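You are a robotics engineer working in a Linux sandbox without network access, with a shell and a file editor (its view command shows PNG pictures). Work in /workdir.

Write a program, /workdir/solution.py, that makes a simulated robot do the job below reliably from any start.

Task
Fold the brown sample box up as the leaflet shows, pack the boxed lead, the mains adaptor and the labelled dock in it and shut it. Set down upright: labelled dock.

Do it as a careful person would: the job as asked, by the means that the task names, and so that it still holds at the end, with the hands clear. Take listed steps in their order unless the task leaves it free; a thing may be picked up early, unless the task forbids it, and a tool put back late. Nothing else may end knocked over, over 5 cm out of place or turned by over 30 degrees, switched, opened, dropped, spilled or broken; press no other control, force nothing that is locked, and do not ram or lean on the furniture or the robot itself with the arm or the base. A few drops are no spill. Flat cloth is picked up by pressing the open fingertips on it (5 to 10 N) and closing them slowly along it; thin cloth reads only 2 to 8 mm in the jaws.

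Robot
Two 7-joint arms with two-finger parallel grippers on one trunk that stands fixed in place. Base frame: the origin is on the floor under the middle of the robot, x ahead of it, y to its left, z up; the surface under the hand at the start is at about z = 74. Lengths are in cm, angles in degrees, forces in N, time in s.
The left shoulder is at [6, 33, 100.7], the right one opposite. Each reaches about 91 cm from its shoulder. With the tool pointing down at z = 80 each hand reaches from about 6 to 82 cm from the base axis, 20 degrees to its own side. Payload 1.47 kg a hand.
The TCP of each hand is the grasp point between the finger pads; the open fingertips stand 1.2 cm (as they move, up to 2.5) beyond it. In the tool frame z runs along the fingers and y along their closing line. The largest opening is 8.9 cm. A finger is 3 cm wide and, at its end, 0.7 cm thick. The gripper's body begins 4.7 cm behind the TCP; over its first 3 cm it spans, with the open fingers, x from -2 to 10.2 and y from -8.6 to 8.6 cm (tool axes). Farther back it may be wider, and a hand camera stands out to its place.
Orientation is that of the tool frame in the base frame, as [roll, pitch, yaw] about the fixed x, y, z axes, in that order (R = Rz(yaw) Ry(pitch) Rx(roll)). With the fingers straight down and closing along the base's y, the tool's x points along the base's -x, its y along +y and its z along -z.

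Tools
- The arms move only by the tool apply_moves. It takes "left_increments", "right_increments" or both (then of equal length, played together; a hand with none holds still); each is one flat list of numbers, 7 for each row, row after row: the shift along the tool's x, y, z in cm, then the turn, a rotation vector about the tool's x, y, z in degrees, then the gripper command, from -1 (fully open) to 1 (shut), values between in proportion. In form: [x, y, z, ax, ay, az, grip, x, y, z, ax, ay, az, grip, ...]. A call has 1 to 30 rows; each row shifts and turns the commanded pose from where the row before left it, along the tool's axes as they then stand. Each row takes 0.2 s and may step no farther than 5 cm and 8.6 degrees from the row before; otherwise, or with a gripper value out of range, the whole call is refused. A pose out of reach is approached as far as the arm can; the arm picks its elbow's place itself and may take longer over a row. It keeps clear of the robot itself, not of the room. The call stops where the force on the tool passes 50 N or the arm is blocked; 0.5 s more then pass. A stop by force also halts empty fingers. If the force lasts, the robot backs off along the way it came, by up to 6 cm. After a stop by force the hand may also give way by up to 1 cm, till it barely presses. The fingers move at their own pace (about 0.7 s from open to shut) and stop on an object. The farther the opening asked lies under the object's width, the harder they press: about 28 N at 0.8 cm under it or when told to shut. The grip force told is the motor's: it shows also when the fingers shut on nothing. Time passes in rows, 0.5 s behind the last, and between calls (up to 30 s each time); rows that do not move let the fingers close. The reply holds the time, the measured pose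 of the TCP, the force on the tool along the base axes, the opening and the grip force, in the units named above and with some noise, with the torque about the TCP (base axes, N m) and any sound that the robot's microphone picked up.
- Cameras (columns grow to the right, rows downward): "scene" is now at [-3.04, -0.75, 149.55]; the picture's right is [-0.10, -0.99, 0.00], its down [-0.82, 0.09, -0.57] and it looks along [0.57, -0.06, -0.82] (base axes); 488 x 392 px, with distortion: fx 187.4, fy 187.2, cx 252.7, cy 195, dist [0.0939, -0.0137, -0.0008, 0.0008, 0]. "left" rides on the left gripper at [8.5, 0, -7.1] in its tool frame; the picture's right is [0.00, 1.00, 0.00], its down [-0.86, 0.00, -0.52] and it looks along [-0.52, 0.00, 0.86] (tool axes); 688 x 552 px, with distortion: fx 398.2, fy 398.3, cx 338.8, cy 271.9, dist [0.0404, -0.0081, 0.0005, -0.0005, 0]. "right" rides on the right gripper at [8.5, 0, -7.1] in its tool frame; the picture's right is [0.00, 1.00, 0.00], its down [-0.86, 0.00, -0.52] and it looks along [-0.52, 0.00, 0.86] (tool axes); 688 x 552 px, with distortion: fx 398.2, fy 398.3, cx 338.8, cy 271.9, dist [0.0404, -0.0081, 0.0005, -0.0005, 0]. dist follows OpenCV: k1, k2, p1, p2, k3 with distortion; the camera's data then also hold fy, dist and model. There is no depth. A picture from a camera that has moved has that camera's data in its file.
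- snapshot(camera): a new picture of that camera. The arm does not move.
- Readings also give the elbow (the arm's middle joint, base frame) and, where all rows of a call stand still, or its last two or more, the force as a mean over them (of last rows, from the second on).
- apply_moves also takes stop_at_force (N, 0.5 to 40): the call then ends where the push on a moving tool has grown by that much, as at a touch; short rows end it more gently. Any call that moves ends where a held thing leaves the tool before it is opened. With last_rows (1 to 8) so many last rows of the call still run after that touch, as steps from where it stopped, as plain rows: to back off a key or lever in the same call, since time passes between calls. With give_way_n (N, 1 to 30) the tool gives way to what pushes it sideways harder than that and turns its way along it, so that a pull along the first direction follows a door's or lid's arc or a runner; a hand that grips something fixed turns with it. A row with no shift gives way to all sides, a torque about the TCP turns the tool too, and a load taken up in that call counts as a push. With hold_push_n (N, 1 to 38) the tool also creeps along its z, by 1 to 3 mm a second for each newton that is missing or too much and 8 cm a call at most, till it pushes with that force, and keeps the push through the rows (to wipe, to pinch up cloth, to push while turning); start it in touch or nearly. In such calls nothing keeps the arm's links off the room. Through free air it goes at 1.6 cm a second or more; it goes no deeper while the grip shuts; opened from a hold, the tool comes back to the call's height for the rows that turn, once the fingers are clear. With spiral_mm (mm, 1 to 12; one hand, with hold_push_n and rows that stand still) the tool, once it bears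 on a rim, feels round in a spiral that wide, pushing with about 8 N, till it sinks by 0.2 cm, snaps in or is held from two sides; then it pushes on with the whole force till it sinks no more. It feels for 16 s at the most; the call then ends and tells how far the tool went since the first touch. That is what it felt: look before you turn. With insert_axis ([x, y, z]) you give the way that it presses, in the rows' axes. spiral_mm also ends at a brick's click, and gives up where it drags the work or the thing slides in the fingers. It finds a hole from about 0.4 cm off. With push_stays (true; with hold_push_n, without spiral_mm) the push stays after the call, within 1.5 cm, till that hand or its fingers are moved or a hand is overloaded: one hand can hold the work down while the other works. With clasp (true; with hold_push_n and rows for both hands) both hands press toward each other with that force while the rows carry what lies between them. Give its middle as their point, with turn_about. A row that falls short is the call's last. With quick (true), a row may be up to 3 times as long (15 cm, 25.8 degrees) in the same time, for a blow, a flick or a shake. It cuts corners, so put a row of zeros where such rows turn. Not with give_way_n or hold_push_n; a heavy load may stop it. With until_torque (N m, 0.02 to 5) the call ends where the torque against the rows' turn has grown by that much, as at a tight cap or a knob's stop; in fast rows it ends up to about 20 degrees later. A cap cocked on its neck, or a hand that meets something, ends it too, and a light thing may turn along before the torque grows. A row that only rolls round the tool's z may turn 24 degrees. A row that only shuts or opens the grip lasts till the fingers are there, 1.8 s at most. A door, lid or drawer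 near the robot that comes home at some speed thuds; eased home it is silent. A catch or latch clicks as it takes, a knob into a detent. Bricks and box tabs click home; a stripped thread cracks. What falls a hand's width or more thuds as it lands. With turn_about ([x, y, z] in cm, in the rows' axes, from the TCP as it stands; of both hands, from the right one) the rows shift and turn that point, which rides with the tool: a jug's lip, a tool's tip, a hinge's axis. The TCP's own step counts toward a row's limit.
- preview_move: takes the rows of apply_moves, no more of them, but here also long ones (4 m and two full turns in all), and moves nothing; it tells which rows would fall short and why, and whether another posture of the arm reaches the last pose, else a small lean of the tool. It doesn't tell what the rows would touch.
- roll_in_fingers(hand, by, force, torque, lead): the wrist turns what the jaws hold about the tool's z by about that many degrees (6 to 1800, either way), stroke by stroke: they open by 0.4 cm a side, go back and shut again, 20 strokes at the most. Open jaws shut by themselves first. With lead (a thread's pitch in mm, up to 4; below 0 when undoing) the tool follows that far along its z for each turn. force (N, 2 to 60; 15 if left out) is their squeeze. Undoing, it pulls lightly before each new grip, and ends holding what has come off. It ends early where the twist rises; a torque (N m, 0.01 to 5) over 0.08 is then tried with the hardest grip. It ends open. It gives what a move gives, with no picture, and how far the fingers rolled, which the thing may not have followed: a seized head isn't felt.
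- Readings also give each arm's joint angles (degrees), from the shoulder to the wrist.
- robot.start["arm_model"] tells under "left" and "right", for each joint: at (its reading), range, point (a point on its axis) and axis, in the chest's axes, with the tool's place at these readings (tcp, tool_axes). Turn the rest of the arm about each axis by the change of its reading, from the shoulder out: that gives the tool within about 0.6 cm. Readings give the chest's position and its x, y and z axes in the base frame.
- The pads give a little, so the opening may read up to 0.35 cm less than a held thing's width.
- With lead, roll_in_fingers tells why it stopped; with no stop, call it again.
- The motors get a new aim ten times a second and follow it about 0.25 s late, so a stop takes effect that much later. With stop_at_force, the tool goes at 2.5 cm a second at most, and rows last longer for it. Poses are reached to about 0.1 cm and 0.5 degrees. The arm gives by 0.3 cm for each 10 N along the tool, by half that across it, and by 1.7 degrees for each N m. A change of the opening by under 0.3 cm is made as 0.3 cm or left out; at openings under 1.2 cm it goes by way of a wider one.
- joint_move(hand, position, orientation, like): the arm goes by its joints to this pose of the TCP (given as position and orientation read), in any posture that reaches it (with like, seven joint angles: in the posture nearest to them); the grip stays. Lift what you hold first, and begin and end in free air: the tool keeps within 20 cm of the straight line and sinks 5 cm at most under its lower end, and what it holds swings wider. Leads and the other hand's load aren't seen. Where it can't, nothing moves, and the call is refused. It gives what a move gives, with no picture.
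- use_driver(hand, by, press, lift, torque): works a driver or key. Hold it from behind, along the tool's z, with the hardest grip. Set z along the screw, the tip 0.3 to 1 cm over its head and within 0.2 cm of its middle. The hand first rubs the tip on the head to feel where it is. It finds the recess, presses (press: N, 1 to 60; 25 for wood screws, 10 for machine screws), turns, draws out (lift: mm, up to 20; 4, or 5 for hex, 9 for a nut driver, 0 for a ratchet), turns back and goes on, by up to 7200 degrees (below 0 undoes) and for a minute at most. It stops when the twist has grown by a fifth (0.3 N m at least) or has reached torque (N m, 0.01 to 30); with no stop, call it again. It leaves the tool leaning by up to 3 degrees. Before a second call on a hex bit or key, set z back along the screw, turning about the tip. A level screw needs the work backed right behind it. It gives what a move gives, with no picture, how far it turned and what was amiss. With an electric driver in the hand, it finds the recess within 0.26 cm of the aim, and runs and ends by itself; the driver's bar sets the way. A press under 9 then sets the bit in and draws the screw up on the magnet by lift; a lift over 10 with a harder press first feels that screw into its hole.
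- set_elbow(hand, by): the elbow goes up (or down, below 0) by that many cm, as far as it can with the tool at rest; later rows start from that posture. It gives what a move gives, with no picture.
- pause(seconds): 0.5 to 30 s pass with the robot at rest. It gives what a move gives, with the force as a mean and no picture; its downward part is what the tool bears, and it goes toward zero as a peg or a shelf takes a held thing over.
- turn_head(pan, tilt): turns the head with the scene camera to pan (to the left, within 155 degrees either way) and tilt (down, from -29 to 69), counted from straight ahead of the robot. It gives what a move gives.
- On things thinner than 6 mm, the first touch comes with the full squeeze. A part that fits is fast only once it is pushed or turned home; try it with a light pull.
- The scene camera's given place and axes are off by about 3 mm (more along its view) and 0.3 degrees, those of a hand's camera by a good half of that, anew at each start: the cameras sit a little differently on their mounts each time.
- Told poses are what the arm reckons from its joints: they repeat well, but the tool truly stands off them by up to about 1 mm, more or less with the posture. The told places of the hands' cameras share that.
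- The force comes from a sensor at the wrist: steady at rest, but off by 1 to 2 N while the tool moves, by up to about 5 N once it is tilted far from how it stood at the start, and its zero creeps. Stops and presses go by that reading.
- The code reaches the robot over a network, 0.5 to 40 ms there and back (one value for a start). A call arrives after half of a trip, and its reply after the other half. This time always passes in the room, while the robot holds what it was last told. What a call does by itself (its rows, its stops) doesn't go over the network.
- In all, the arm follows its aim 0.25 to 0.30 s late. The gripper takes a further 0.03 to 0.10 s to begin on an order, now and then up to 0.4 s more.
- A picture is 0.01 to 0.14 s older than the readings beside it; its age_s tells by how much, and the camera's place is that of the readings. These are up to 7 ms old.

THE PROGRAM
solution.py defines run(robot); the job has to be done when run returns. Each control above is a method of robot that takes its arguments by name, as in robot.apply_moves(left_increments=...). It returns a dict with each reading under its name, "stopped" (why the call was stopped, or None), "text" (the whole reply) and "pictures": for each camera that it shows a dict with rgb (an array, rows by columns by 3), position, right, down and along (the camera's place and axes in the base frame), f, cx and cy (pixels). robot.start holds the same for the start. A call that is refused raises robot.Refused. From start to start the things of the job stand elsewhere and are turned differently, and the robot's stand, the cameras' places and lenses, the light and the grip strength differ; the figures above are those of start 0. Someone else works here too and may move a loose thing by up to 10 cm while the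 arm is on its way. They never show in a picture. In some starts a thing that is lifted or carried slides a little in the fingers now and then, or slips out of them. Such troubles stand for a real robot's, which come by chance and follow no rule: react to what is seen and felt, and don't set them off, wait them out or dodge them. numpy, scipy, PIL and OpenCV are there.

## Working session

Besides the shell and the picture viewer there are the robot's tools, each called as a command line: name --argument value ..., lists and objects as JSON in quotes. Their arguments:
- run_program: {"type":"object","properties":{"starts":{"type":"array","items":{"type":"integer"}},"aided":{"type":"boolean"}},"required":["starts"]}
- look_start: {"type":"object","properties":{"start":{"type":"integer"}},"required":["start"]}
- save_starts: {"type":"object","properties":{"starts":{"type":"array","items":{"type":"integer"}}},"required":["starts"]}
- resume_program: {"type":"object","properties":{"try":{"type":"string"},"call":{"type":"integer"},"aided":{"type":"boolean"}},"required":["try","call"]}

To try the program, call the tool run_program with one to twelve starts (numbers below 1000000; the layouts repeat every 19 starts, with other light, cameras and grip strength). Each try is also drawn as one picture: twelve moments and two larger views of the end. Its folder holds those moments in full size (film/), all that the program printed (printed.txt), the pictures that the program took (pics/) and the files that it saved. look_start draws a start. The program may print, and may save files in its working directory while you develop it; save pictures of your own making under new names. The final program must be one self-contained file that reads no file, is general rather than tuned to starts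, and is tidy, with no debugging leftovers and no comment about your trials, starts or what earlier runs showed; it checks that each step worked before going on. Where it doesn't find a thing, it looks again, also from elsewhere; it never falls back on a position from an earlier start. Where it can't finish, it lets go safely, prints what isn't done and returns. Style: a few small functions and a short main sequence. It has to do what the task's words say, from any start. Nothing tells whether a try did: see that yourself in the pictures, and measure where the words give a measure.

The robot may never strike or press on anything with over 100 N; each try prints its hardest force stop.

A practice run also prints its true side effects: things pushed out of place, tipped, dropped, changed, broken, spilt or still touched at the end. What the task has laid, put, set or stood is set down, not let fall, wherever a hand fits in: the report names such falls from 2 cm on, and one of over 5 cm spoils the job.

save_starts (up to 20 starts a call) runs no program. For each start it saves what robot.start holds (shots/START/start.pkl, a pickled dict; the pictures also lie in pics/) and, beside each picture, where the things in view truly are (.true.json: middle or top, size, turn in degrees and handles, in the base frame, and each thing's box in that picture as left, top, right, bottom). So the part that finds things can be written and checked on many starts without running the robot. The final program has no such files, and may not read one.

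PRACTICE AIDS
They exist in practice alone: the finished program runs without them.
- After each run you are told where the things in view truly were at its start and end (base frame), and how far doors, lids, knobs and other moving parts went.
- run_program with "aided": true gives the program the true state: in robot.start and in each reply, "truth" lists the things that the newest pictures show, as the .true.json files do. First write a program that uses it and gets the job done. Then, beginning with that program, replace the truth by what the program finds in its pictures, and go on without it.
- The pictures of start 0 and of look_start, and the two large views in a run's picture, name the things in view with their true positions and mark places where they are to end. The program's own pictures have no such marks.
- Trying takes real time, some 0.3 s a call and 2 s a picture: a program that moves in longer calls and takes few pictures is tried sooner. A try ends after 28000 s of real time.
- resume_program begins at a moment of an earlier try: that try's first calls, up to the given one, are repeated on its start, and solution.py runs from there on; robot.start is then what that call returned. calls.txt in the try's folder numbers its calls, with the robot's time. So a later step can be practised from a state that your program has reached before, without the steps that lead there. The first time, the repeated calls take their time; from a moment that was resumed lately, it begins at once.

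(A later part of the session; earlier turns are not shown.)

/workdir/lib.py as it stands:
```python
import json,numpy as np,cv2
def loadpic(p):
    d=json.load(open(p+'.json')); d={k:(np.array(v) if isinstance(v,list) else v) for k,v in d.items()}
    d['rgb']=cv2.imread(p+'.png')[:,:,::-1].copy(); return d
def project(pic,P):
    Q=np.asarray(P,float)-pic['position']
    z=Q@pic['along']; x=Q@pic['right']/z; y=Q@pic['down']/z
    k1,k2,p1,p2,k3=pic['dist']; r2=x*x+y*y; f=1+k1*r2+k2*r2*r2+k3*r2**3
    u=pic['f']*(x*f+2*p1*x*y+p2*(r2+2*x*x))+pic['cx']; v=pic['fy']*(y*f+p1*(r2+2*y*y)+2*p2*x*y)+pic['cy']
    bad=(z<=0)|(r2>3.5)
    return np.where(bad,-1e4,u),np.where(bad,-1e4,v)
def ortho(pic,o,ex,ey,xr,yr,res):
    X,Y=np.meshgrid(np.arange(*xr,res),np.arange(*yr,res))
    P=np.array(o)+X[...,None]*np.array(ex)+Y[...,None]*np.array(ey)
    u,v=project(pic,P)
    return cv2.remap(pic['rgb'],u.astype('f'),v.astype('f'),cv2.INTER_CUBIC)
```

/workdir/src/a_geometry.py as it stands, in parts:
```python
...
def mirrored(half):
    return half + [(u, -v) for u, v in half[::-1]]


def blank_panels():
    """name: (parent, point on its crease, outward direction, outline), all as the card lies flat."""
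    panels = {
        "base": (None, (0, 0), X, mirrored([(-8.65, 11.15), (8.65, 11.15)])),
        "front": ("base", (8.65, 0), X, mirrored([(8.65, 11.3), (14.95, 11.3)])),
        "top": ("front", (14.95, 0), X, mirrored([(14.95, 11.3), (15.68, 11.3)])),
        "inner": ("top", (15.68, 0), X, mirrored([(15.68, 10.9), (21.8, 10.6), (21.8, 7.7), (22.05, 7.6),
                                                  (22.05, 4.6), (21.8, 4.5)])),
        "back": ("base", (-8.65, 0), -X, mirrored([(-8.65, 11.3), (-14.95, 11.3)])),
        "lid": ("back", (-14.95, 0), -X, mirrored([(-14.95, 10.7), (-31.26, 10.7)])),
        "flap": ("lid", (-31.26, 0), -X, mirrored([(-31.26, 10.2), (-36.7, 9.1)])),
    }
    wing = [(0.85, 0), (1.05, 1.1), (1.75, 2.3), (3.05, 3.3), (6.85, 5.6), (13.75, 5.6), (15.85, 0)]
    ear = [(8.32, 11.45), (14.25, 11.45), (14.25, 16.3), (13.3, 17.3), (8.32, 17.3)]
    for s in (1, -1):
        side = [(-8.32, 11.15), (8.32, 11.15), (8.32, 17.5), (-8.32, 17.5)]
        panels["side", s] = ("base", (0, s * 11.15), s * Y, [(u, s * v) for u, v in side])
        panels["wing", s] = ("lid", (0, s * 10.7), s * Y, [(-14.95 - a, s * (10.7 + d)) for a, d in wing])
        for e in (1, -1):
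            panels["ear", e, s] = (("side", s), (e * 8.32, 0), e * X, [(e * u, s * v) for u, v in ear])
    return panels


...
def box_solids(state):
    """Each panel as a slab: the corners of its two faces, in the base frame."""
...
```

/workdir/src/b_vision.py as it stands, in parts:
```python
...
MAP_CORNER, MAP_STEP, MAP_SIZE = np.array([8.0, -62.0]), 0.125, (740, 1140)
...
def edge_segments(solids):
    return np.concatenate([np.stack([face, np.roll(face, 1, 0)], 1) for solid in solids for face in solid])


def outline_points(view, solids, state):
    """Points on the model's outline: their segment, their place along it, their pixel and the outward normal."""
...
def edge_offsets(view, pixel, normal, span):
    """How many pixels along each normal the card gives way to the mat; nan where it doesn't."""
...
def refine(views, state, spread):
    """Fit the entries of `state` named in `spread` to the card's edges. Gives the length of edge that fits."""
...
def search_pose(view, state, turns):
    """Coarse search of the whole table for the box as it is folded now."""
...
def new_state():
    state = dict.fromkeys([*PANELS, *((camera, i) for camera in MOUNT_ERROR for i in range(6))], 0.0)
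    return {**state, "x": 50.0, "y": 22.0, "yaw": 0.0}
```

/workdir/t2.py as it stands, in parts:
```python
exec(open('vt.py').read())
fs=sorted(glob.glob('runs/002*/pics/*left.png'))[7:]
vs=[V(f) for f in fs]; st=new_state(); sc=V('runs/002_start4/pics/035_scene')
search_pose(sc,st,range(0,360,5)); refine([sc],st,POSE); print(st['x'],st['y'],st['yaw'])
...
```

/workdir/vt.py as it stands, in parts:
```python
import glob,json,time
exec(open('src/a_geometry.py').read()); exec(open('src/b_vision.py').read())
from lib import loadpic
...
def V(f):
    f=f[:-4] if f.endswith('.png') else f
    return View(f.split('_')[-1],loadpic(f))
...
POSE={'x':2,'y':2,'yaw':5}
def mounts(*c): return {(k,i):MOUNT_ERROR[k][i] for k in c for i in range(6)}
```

View /workdir/v.png

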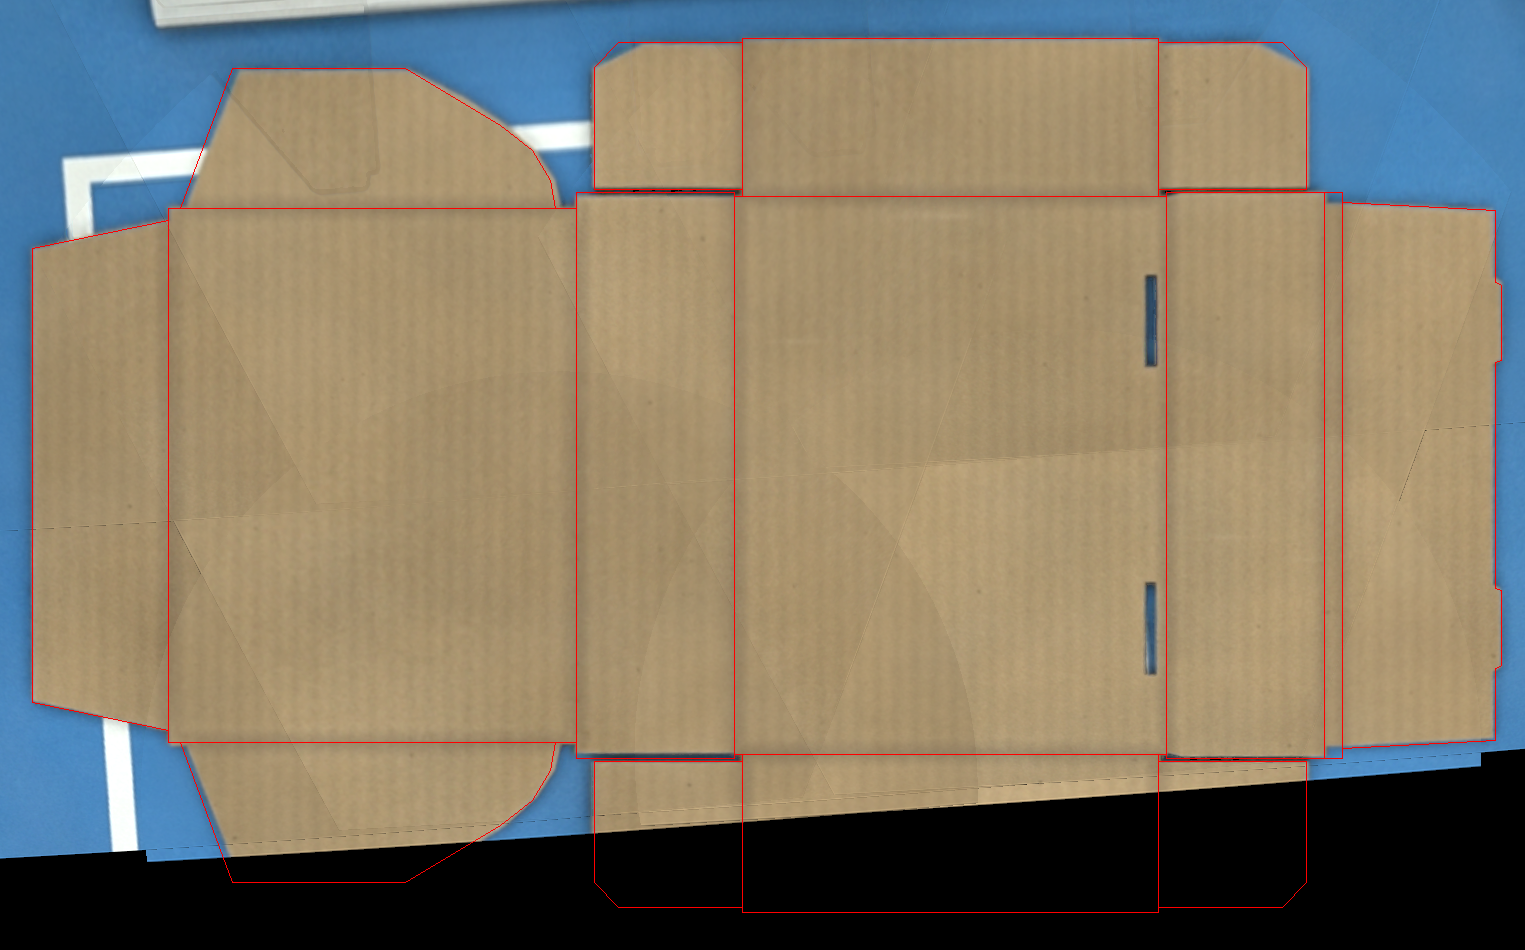

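```bash
cd /workdir && python3 - <<'E'
s=open('src/a_geometry.py').read()
s=s.replace("(14.25, 16.3), (13.3, 17.3)","(14.25, 16.25), (12.35, 17.3)").replace("mirrored([(14.95, 11.3), (15.68, 11.3)])","mirrored([(14.95, 10.9), (15.68, 10.9)])")
s=s.replace("[(0.85, 0), (1.05, 1.1), (1.75, 2.3), (3.05, 3.3), (6.85, 5.6), (13.75, 5.6), (15.85, 0)]","[(0.7, 0), (0.95, 1.15), (1.65, 2.3), (3.0, 3.4), (6.85, 5.6), (13.55, 5.6), (15.6, 0)]")
open('src/a_geometry.py','w').write(s)
E
cat > t3.py <<'E'
exec(open('vt.py').read())
fs=sorted(glob.glob('runs/002*/pics/*left.png'))[7:]
vs=[V(f) for f in fs]; st=new_state(); sc=V('runs/002_start4/pics/035_scene')
search_pose(sc,st,range(0,360,5)); refine([sc],st,POSE)
print(refine(vs,st,{**POSE,**mounts('left')}),st['x'],st['y'],st['yaw'],np.array([st['left',i] for i in range(6)]))
print(json.load(open('shots/4/pics/000_scene.true.json'))['things'][0])
flat=edge_segments(box_solids({**st,'x':0,'y':0,'yaw':0})); R={}
for v in vs:
    idx,sh,px,n=outline_points(v,box_solids(st),st); off=edge_offsets(v,px,n,4)
    for i,o in zip(idx,off):
        if not np.isnan(o): R.setdefault(tuple(flat[i][:,:2].round(2).ravel()),[]).append(o*MAP_STEP)
for k,o in R.items():
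    if len(o)>3: print(np.array(k),len(o),round(np.median(o),2),round(np.std(o),2))
E
python3 t3.py
```

```text
688.8000000000001 47.90261755648219 21.530453667113427 94.12337340540523 [-0.   -0.11  0.18 -0.22  0.17 -0.07]
{'name': 'brown sample box', 'centre': [47.7, 21.6, 74.1], 'size': [22.3, 17.3, 0.3], 'yaw': -176.0, 'tilt': 0, 'foot_top_z': [74.0, 74.3], 'box': [162, 167, 212, 221]}
[  8.65 -11.3   14.95 -11.3 ] 7 0.06 0.06
[15.68 10.9  14.95 10.9 ] 4 -0.02 0.04
[ 14.95 -10.9   15.68 -10.9 ] 6 0.01 0.04
[21.8  10.6  15.68 10.9 ] 29 -0.03 0.03
[21.8 -4.5 21.8  4.5] 35 -0.06 0.05
[22.05 -7.6  22.05 -4.6 ] 16 0.02 0.05
[21.8  7.7 21.8 10.6] 10 -0.05 0.04
[22.05  4.6  22.05  7.6 ] 8 -0.01 0.01
[ 21.8 -10.6  21.8  -7.7] 17 -0.07 0.07
[ 15.68 -10.9   21.8  -10.6 ] 34 0.01 0.03
[-14.95  11.3   -8.65  11.3 ] 8 -0.17 0.02
[ -8.65 -11.3  -14.95 -11.3 ] 6 -0.1 0.04
[-31.26  10.7  -14.95  10.7 ] 12 0.13 0.02
[-14.95 -10.7  -31.26 -10.7 ] 11 0.11 0.03
[-36.7  -9.1 -36.7   9.1] 72 0.05 0.05
[-31.26 -10.2  -36.7   -9.1 ] 27 0.02 0.04
[-15.9   11.85 -15.65  10.7 ] 5 0.09 0.01
[-16.6   13.   -15.9   11.85] 10 0.02 0.01
[-17.95  14.1  -16.6   13.  ] 10 0.02 0.03
[-14.25  16.25 -14.25  11.45] 17 0.03 0.04
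[ -8.32 -17.5    8.32 -17.5 ] 141 -0.01 0.03
[-17.95 -14.1  -16.6  -13.  ] 10 0.15 0.09
[-21.8  -16.3  -17.95 -14.1 ] 48 0.11 0.06
[-28.5 -16.3 -21.8 -16.3] 42 -0.09 0.03
[-30.55 -10.7  -28.5  -16.3 ] 30 -0.02 0.07
[ 14.25 -16.25  14.25 -11.45] 47 0.11 0.04
[ 12.35 -17.3   14.25 -16.25] 18 0.02 0.04
[  8.32 -17.3   12.35 -17.3 ] 22 -0.0 0.04
[-14.25 -16.25 -14.25 -11.45] 38 0.05 0.05
[-12.35 -17.3  -14.25 -16.25] 26 0.02 0.06
[ -8.32 -17.3  -12.35 -17.3 ] 30 -0.02 0.03
[-36.7    9.1  -31.26  10.2 ] 22 0.03 0.04
[-30.55  10.7  -28.5   16.3 ] 18 0.02 0.05
[-15.9  -11.85 -15.65 -10.7 ] 8 0.09 0.05
[-16.6  -13.   -15.9  -11.85] 12 0.08 0.07
```

```bash
cd /workdir && sed -i 's/(14.25, 11.45), (14.25, 16.25)/(14.3, 11.45), (14.3, 16.25)/; s/(-8.65, 11.3), (-14.95, 11.3)/(-8.65, 11.2), (-14.95, 11.2)/; s/(6.85, 5.6), (13.55, 5.6)/(6.7, 5.55), (13.55, 5.55)/' src/a_geometry.py; grep -l "slid " runs/*/printed.txt; grep -h -E "^(pressed|slid) " runs/01[7-9]*/printed.txt runs/02[0-2]*/printed.txt | cut -c1-160; grep -h "slide(b" runs/0[12]*/solution.py | grep -v def | sort | uniq -c; cut -c1-130 runs/026_start18/printed.txt | head -24
```

```text
runs/018_start18/printed.txt
pressed [-0.  -0.1  0.3] F[ 1.  2. 10.]  [0.  0.  0.1] 179.0 
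slid [ 0.2 -0.   0.2] F[4. 0. 8.]  [2.5 0.6 0.1] 177.0 
      1     slide(b,1,(46,18),90)
  in [ 3.1 17.   0. ] F[ 3. 10.  5.]  [ 0.3 -0.4  0.1] 178.0 
rolled [ 3.  16.9  0.3] F[ 0.  6. -0.] rs=5 [ 0.3 -0.6  0.1] 178.0 
yawed [ 3.1 16.7  0.3] F[ 3.  8. -1.] rs=5 [ 0.3 -0.7  0.1] 178.0 
lifted [ 3.1 16.4  1.8] F[ 1.  8. -2.] rs=18 [ 0.3 -0.7  0.1] 178.0 
lifted [ 3.  15.2  3.9] F[0. 9. 2.] rs=41 [ 0.3 -0.8  0.1] 178.0 
lifted [ 3.  13.8  5.1] F[ 2.  4. -0.] rs=59 [ 0.3 -0.8  0.1] 178.0 
rest [ 2.9 17.5  5.2] F[-0.  0.  0.] rs=26 [ 0.3 -0.8  0.1] 178.0 
60 [ 3.1 15.   3.9] F[0. 5. 3.] rs=61 [0.1 0.  0.1] 178.0 
top [3.  7.2 3.1] F[0. 7. 8.] rbe=-15 rfe=-15 rs=142 [0.1 0.  0.1] 178.0 
off [ 3.  13.2 11. ] F[-0. -0. -0.] rbe=-5 rfe=-5 rs=83 [0.1 0.  0.1] 178.0 
  in [  2.9 -17.4   0. ] F[ -1. -10.   3.] rbe=-5 rfe=-5 rs=83 [0.  0.  0.1] 178.0 
rolled [  2.9 -17.3   0.3] F[ -1. -10.   2.] ls=4 rbe=-5 rfe=-5 rs=83 [-0.   0.1  0.1] 178.0 
yawed [  3.1 -17.1   0.3] F[  1. -12.  -0.] ls=4 rbe=-5 rfe=-5 rs=83 [-0.   0.4  0.1] 179.0 
lifted [  3.2 -16.7   1.8] F[  2. -11.  -1.] ls=18 rbe=-5 rfe=-5 rs=83 [-0.   0.4  0.1] 179.0 
lifted [  3.2 -15.6   3.9] F[ 2. -9.  3.] ls=40 rbe=-5 rfe=-5 rs=83 [-0.   0.4  0.1] 179.0 
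lifted [  3.1 -14.2   4.9] F[ 2. -6.  3.] ls=57 rbe=-5 rfe=-5 rs=83 [-0.   0.4  0.1] 179.0 
rest [  2.9 -17.8   4.6] F[-0.  0. -0.] ls=25 rbe=-5 rfe=-5 rs=83 [0.1 0.4 0.1] 179.0 
60 [  3.  -14.9   4.1] F[-2. -3. -0.] ls=62 rbe=-5 rfe=-5 rs=83 [0.  0.  0.1] 179.0 
top [ 3.  -7.4  3.3] F[ 0. -5.  6.] lbe=-9 lfe=-9 ls=140 rbe=-5 rfe=-5 rs=83 [0.  0.  0.1] 179.0 
off [  3.  -13.2  10.9] F[-0. -0. -0.] ls=82 rbe=-5 rfe=-5 rs=83 [0.  0.  0.1] 179.0 
fork [ 12.2 -11.3   3.6] F[-0. -0.  0.] lfe=2 ls=85 [ 0.  -0.1  0.2] 179.0 
top [ 4.8 -9.1  3.8] F[-0.  1.  0.] lfe=142 ls=82 rbe=-5 [ 0.  -0.1  0.2] 179.0 
off [ 8.6 -7.8 12.4] F[-0.  0.  0.] lfe=83 ls=80 rbe=-5 [ 0.  -0.1  0.2] 179.0 
fork [12.2 11.4  3.7] F[-0.  0. -0.] rs=84 [ 0.  -0.1  0.2] 179.0 
```

```bash
cd /workdir && python3 - <<'E'
import pickle
s=pickle.load(open('shots/5/start.pkl','rb')); print({k:(v if k not in('pictures','arm_model','text') else '...') for k,v in s.items()}); print({k:(type(v),getattr(v,'shape',v)) for k,v in s['pictures']['scene'].items()})
E
grep -h -E "stopped:|!!" runs/0[1-4]*/printed.txt | sed 's/[0-9.]\+/N/g' | sort | uniq -c | sort -rn | cut -c1-330 | head -20
```

```text
{'stopped': None, 'text': '...', 't': 0.0, 'left_position': [46.28, 20.8, 102.81], 'left_orientation': [-179.7, 0.0, -179.9], 'left_force': [0.0, 0.0, 0.0], 'left_torque': [0.0, 0.0, 0.0], 'left_opening': 8.88, 'left_finger_force': 0.0, 'left_joint angles': [74.4, -18.8, -50.6, 118.4, -14.7, 74.2, -150.5], 'left_elbow': [8.19, 40.1, 129.51], 'right_position': [40.66, -22.07, 106.28], 'right_orientation': [-180.0, 0.0, -180.0], 'right_force': [0.0, 0.0, 0.0], 'right_torque': [0.0, 0.0, 0.0], 'right_opening': 8.88, 'right_finger_force': 0.3, 'right_joint angles': [20.3, -22.5, -2.3, 123.3, -0.9, 79.2, -161.7], 'right_elbow':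 [0.13, -35.39, 129.8], 'chest position': [-0.02, -0.0, 100.68], 'chest axes': [[1.0, 0.0, 0.0], [0.0, 1.0, 0.0], [0.0, 0.0, 1.0]], 'head pan, tilt': [-0.2, 58.8], 'pictures': '...', 'arm_model': '...'}
{'position': (<class 'numpy.ndarray'>, (3,)), 'right': (<class 'numpy.ndarray'>, (3,)), 'down': (<class 'numpy.ndarray'>, (3,)), 'along': (<class 'numpy.ndarray'>, (3,)), 'f': (<class 'float'>, 179.5), 'cx': (<class 'float'>, 252.7), 'cy': (<class 'float'>, 195.0), 'fy': (<class 'float'>, 179.3), 'dist': (<class 'numpy.ndarray'>, (5,)), 'model': (<class 'str'>, 'radial'), 'age_s': (<class 'float'>, 0.044), 'rgb': (<class 'numpy.ndarray'>, (392, 488, 3))}
     20    !! ['stops so far: N, the hardest at N N']
      8    stopped: stopped in row N (left hand): the held thing left the tool; the commanded pose is now the measured one
      7    stopped: stopped in row N (left hand): the force on the tool passed its limit at N N (the readings are from after the stop); the commanded pose is now the measured one
      3    stopped: stopped in row N (right hand): the force on the tool passed its limit at N N (the readings are from after the stop); the commanded pose is now the measured one
      3    stopped: stopped in row N (left hand): the force on the tool changed by as much as was asked; the commanded pose now lies on the row's line, as far along as the tool got
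      2    !! ['right hand out of reach, approached as far as the arm can: row N (row N: the arm is stretched; short by N cm and N degrees)']
      1    stopped: stopped in row N (right hand): the force on the tool changed by as much as was asked; the commanded pose now lies on the row's line, as far along as the tool got
      1    !! ['the right forearm leant on something, up to N N']
      1    !! ['left hand out of reach, approached as far as the arm can: row N (row N: the arm would meet the other arm; short by N cm and N degrees)']
      1    !! ['heard: click, click']
```

```bash
cd /workdir && ls
```

```text
devlib.py
exp.py
k1.py
k2.py
k3.py
kin.py
kt.py
lib.py
mk.sh
ops.py
pics
runs
shots
solution.py
src
start0
summ.py
t1.py
t2.py
t3.py
v.png
vt.py
```

```bash
cd /workdir && cat src/a_geometry.py src/b_vision.py
```

```text
"""Fold a flat mailer box, pack a lead, an adaptor and a dock in it and shut it.

Lengths are in cm, angles in degrees, forces in N. Box axes: the origin lies on the table
under the middle of the base, u points to the front wall, v along it and z up.
"""
import cv2
import numpy as np
from scipy.spatial.transform import Rotation

TABLE = 74.0
X, Y, Z = np.eye(3)
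HALF = 0.15                     # half the card's thickness


class Trouble(Exception):
    """A step did not work."""


# ---------------------------------------------------------------- geometry

def cs(angle):
    return np.array([np.cos(np.radians(angle)), np.sin(np.radians(angle))])


def rot(axis, angle):
    return Rotation.from_rotvec(np.multiply(axis, angle), degrees=True).as_matrix()


def down(camera):
    """Tool axes with the fingers straight down and the hand camera toward `camera`."""
    return np.c_[camera, np.cross(camera, Z), -Z]


def wrap(angle):
    return (angle + 180) % 360 - 180


def mirrored(half):
    return half + [(u, -v) for u, v in half[::-1]]


def blank_panels():
    """name: (parent, point on its crease, outward direction, outline), all as the card lies flat."""
    panels = {
        "base": (None, (0, 0), X, mirrored([(-8.65, 11.15), (8.65, 11.15)])),
        "front": ("base", (8.65, 0), X, mirrored([(8.65, 11.3), (14.95, 11.3)])),
        "top": ("front", (14.95, 0), X, mirrored([(14.95, 10.9), (15.68, 10.9)])),
        "inner": ("top", (15.68, 0), X, mirrored([(15.68, 10.9), (21.8, 10.6), (21.8, 7.7), (22.05, 7.6),
                                                  (22.05, 4.6), (21.8, 4.5)])),
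        "back": ("base", (-8.65, 0), -X, mirrored([(-8.65, 11.2), (-14.95, 11.2)])),
        "lid": ("back", (-14.95, 0), -X, mirrored([(-14.95, 10.7), (-31.26, 10.7)])),
        "flap": ("lid", (-31.26, 0), -X, mirrored([(-31.26, 10.2), (-36.7, 9.1)])),
    }
    wing = [(0.7, 0), (0.95, 1.15), (1.65, 2.3), (3.0, 3.4), (6.7, 5.55), (13.55, 5.55), (15.6, 0)]
    ear = [(8.32, 11.45), (14.3, 11.45), (14.3, 16.25), (12.35, 17.3), (8.32, 17.3)]
    for s in (1, -1):
        side = [(-8.32, 11.15), (8.32, 11.15), (8.32, 17.5), (-8.32, 17.5)]
        panels["side", s] = ("base", (0, s * 11.15), s * Y, [(u, s * v) for u, v in side])
        panels["wing", s] = ("lid", (0, s * 10.7), s * Y, [(-14.95 - a, s * (10.7 + d)) for a, d in wing])
        for e in (1, -1):
            panels["ear", e, s] = (("side", s), (e * 8.32, 0), e * X, [(e * u, s * v) for u, v in ear])
    return panels


PANELS = blank_panels()


def placed(state):
    """The origin and the axes of the thing that `state` describes."""
    return np.array([state["x"], state["y"], TABLE]), rot(Z, state["yaw"])


def box_solids(state):
    """Each panel as a slab: the corners of its two faces, in the base frame."""
    frames, solids = {None: placed(state)}, []
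    for name, (parent, crease, outward, outline) in PANELS.items():
        origin, axes = frames[parent]
        pivot, bend = np.array([*crease, HALF]), rot(np.cross(outward, Z), state[name])
        origin, axes = frames[name] = origin + axes @ (pivot - bend @ pivot), axes @ bend
        solids.append(origin + np.array([[(u, v, z) for u, v in outline] for z in (0, 2 * HALF)]) @ axes.T)
    return solids


# ---------------------------------------------------------------- vision

MAP_CORNER, MAP_STEP, MAP_SIZE = np.array([8.0, -62.0]), 0.125, (740, 1140)
MOUNT_ERROR = {"scene": (0.3,) * 3 + (0.3,) * 3, "left": (0.2,) * 3 + (0.2,) * 3, "right": (0.2,) * 3 + (0.2,) * 3}


def colour_classes(rgb, mat_pixels):
    """Masks by colour, judged against the blue mat so that light and colour cast drop out."""
    r, g, b = np.log(rgb + 4).transpose(2, 0, 1)
    mat_r, mat_g, mat_b = np.log(np.median(mat_pixels, axis=0) + 4)
    warm, green = r - b - (mat_r - mat_b), g - (r + b) / 2 - (mat_g - (mat_r + mat_b) / 2)
    return {"mat": warm < 0.35, "card": (warm > 1.08) & (warm < 1.8) & (abs(green + 0.04) < 0.15)}


class View:
    """A picture laid flat on the table, where every outline is a shadow cast from the camera."""

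    def __init__(self, camera, picture):
        self.camera, self.eye = camera, np.array(picture["position"], float)
        self.axes = np.array([picture[k] for k in ("right", "down", "along")], float)
        self.f = picture["f"]
        lens = np.array([[self.f, 0, picture["cx"]], [0, picture.get("fy", self.f), picture["cy"]], [0, 0, 1]])
        rgb = np.ascontiguousarray(picture["rgb"], np.float32)
        rgb = cv2.undistort(cv2.GaussianBlur(rgb, (0, 0), 0.7), lens, np.array(picture.get("dist", [0.0] * 5), float))
        to_camera = self.axes @ np.c_[MAP_STEP * X, MAP_STEP * Y, np.array([*MAP_CORNER, TABLE]) - self.eye]
        self.rgb = cv2.warpPerspective(rgb, lens @ to_camera, MAP_SIZE, flags=cv2.INTER_LINEAR | cv2.WARP_INVERSE_MAP)
        rows, columns = np.ogrid[:MAP_SIZE[1], :MAP_SIZE[0]]
        seen = (to_camera[2, 0] * columns + to_camera[2, 1] * rows + to_camera[2, 2] > 5) & (self.rgb.max(2) > 12)
        blue = rgb[rgb[..., 2] > 1.5 * rgb[..., 0] + 6]
        classes = colour_classes(self.rgb, blue if len(blue) > 200 else [(55, 90, 120)])
        self.mask = {name: (mask & seen).astype(np.float32) for name, mask in classes.items()}
        self.warmth = self.rgb[..., 0] - self.rgb[..., 2]

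    def shadow(self, points, state):
        """Map pixels of points, allowing for how the camera really sits on its mount."""
        error = np.array([state[self.camera, i] for i in range(6)]).reshape(2, 3) @ self.axes
        rays = (points - self.eye - error[0]) @ rot(error[1], 1)
        drop = np.maximum(-rays[..., 2:], 1.0)
        return (self.eye[:2] + rays[..., :2] * (self.eye[2] - TABLE) / drop - MAP_CORNER) / MAP_STEP

    def silhouette(self, solids, state):
        canvas = np.zeros(MAP_SIZE[::-1], np.uint8)
        for solid in solids:
            faces = np.round(16 * self.shadow(solid, state)).astype(np.int32)
            rims = np.stack([faces[0], np.roll(faces[0], 1, 0), np.roll(faces[1], 1, 0), faces[1]], 1)
            for polygon in (*faces, *rims):
                cv2.fillPoly(canvas, [polygon], 1, shift=4)
        return canvas

    def evidence(self):
        return self.mask["card"] - self.mask["mat"]


def sample(image, pixels):
    pixels = pixels.astype(np.float32)
    return cv2.remap(image, pixels[..., 0], pixels[..., 1], cv2.INTER_LINEAR)


def edge_segments(solids):
    return np.concatenate([np.stack([face, np.roll(face, 1, 0)], 1) for solid in solids for face in solid])


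def outline_points(view, solids, state):
    """Points on the model's outline: their segment, their place along it, their pixel and the outward normal."""
    segments = edge_segments(solids)
    counts = np.round(np.linalg.norm(segments[:, 1] - segments[:, 0], axis=1) / 0.8).astype(int)
    index = np.repeat(np.arange(len(counts)), counts)
    share = np.concatenate([(np.arange(n) + 0.5) / max(n, 1) for n in counts])[:, None]
    start, step = segments[index, 0], segments[index, 1] - segments[index, 0]
    pixel = view.shadow(start + share * step, state)
    tangent = view.shadow(start + (share + 0.01) * step, state) - pixel
    normal = tangent[:, ::-1] * (1, -1) / (np.linalg.norm(tangent, axis=1, keepdims=True) + 1e-9)
    cover = sample(view.silhouette(solids, state).astype(np.float32),
                   pixel[:, None] + np.array([-5, -1.2, 1.2, 5])[:, None] * normal[:, None])
    drop = (cover[:, :2] - cover[:, 2:]).sum(1)
    keep = abs(drop) > 1.6
    return index[keep], share[keep], pixel[keep], (normal * np.sign(drop)[:, None])[keep]


def edge_offsets(view, pixel, normal, span):
    """How many pixels along each normal the card gives way to the mat; nan where it doesn't."""
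    gap = int(np.ceil(2.2 * (view.eye[2] - TABLE) / view.f / MAP_STEP))
    steps = np.arange(-span - gap - 3, span + gap + 4)
    line = pixel[:, None] + steps[:, None] * normal[:, None]
    card, mat, warmth = (sample(image, line) for image in (view.mask["card"], view.mask["mat"], view.warmth))
    centres, band = np.flatnonzero(abs(steps) <= span), np.arange(gap + 1, gap + 4)
    clear = np.minimum(card[:, centres[:, None] - band].mean(2), mat[:, centres[:, None] + band].mean(2))
    slope = warmth[:, centres - 1] - warmth[:, centres + 1]
    best = centres[np.argmax((clear > 0.7) * slope, axis=1)]
    rows = np.arange(len(pixel))
    window = warmth[rows[:, None], best[:, None] + np.arange(-gap - 2, gap + 3)]
    inside = (window - window[:, -1:]) / np.maximum(window[:, :1] - window[:, -1:], 1)
    offsets = steps[best] + np.clip(inside, 0, 1).sum(1) - gap - 2.5
    return np.where(clear[rows, best - centres[0]] > 0.7, offsets, np.nan)


def refine(views, state, spread):
    """Fit the entries of `state` named in `spread` to the card's edges. Gives the length of edge that fits."""
    keys, sigma = list(spread), np.array(list(spread.values()), float)
    prior = np.array([state[k] for k in keys])
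    for span in (14, 10, 6, 4, 3, 3):
        solids = box_solids(state)
        nudged = [{**state, k: state[k] + 0.02} for k in keys]
        models = [edge_segments(box_solids(s)) for s in nudged]
        slopes, misses, fitted = [np.diag(1 / sigma)], [(prior - [state[k] for k in keys]) / sigma], 0
        for view in views:
            index, share, pixel, normal = outline_points(view, solids, state)
            if not len(index):
                continue
            offset = edge_offsets(view, pixel, normal, span)
            moved = [view.shadow(m[index, 0] * (1 - share) + m[index, 1] * share, s) for m, s in zip(models, nudged)]
            slope = np.einsum("kij,ij->ik", np.array(moved) - pixel, normal) / 0.02
            distance = np.hypot(np.linalg.norm(pixel * MAP_STEP + MAP_CORNER - view.eye[:2], axis=1), view.eye[2] - TABLE)
            weight = 1 / (1 + (2 * offset / span) ** 2) / (1 + 2 * distance / view.f / MAP_STEP)
            found = ~np.isnan(offset)
            slopes.append((slope * weight[:, None])[found])
            misses.append((offset * weight)[found])
            fitted += 0.8 * np.sum(abs(offset[found]) < 2)
        change = np.linalg.lstsq(np.vstack(slopes), np.concatenate(misses), rcond=None)[0]
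        for key, step in zip(keys, change):
            state[key] += step
    return fitted


def search_pose(view, state, turns):
    """Coarse search of the whole table for the box as it is folded now."""
    shrink = lambda image: cv2.resize(image, None, fx=0.25, fy=0.25, interpolation=cv2.INTER_AREA)
    evidence, margin, best = shrink(view.evidence()), 60, (-np.inf,)
    evidence = cv2.copyMakeBorder(evidence, *[margin] * 4, cv2.BORDER_CONSTANT)
    for yaw in state["yaw"] + np.array(turns):
        shape = shrink(view.silhouette(box_solids({**state, "yaw": yaw}), state).astype(np.float32))
        _, score, _, at = cv2.minMaxLoc(cv2.matchTemplate(evidence, shape, cv2.TM_CCORR))
        best = max(best, (score, yaw, at))
    dx, dy = (np.array(best[2]) - margin) * 4 * MAP_STEP
    state.update(x=state["x"] + dx, y=state["y"] + dy, yaw=wrap(best[1]))


def search_angle(views, state, name, angles):
    """Coarse search for the angle of one crease; the present value wins where the outline tells nothing."""
    evidence = [view.evidence() for view in views]

    def score(angle):
        solids = box_solids({**state, name: angle})
        return sum(e[v.silhouette(solids, state) > 0].sum() for v, e in zip(views, evidence)) - 2 * abs(angle - state[name])
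    state[name] = max([state[name], *angles], key=score)


def new_state():
    state = dict.fromkeys([*PANELS, *((camera, i) for camera in MOUNT_ERROR for i in range(6))], 0.0)
    return {**state, "x": 50.0, "y": 22.0, "yaw": 0.0}
```

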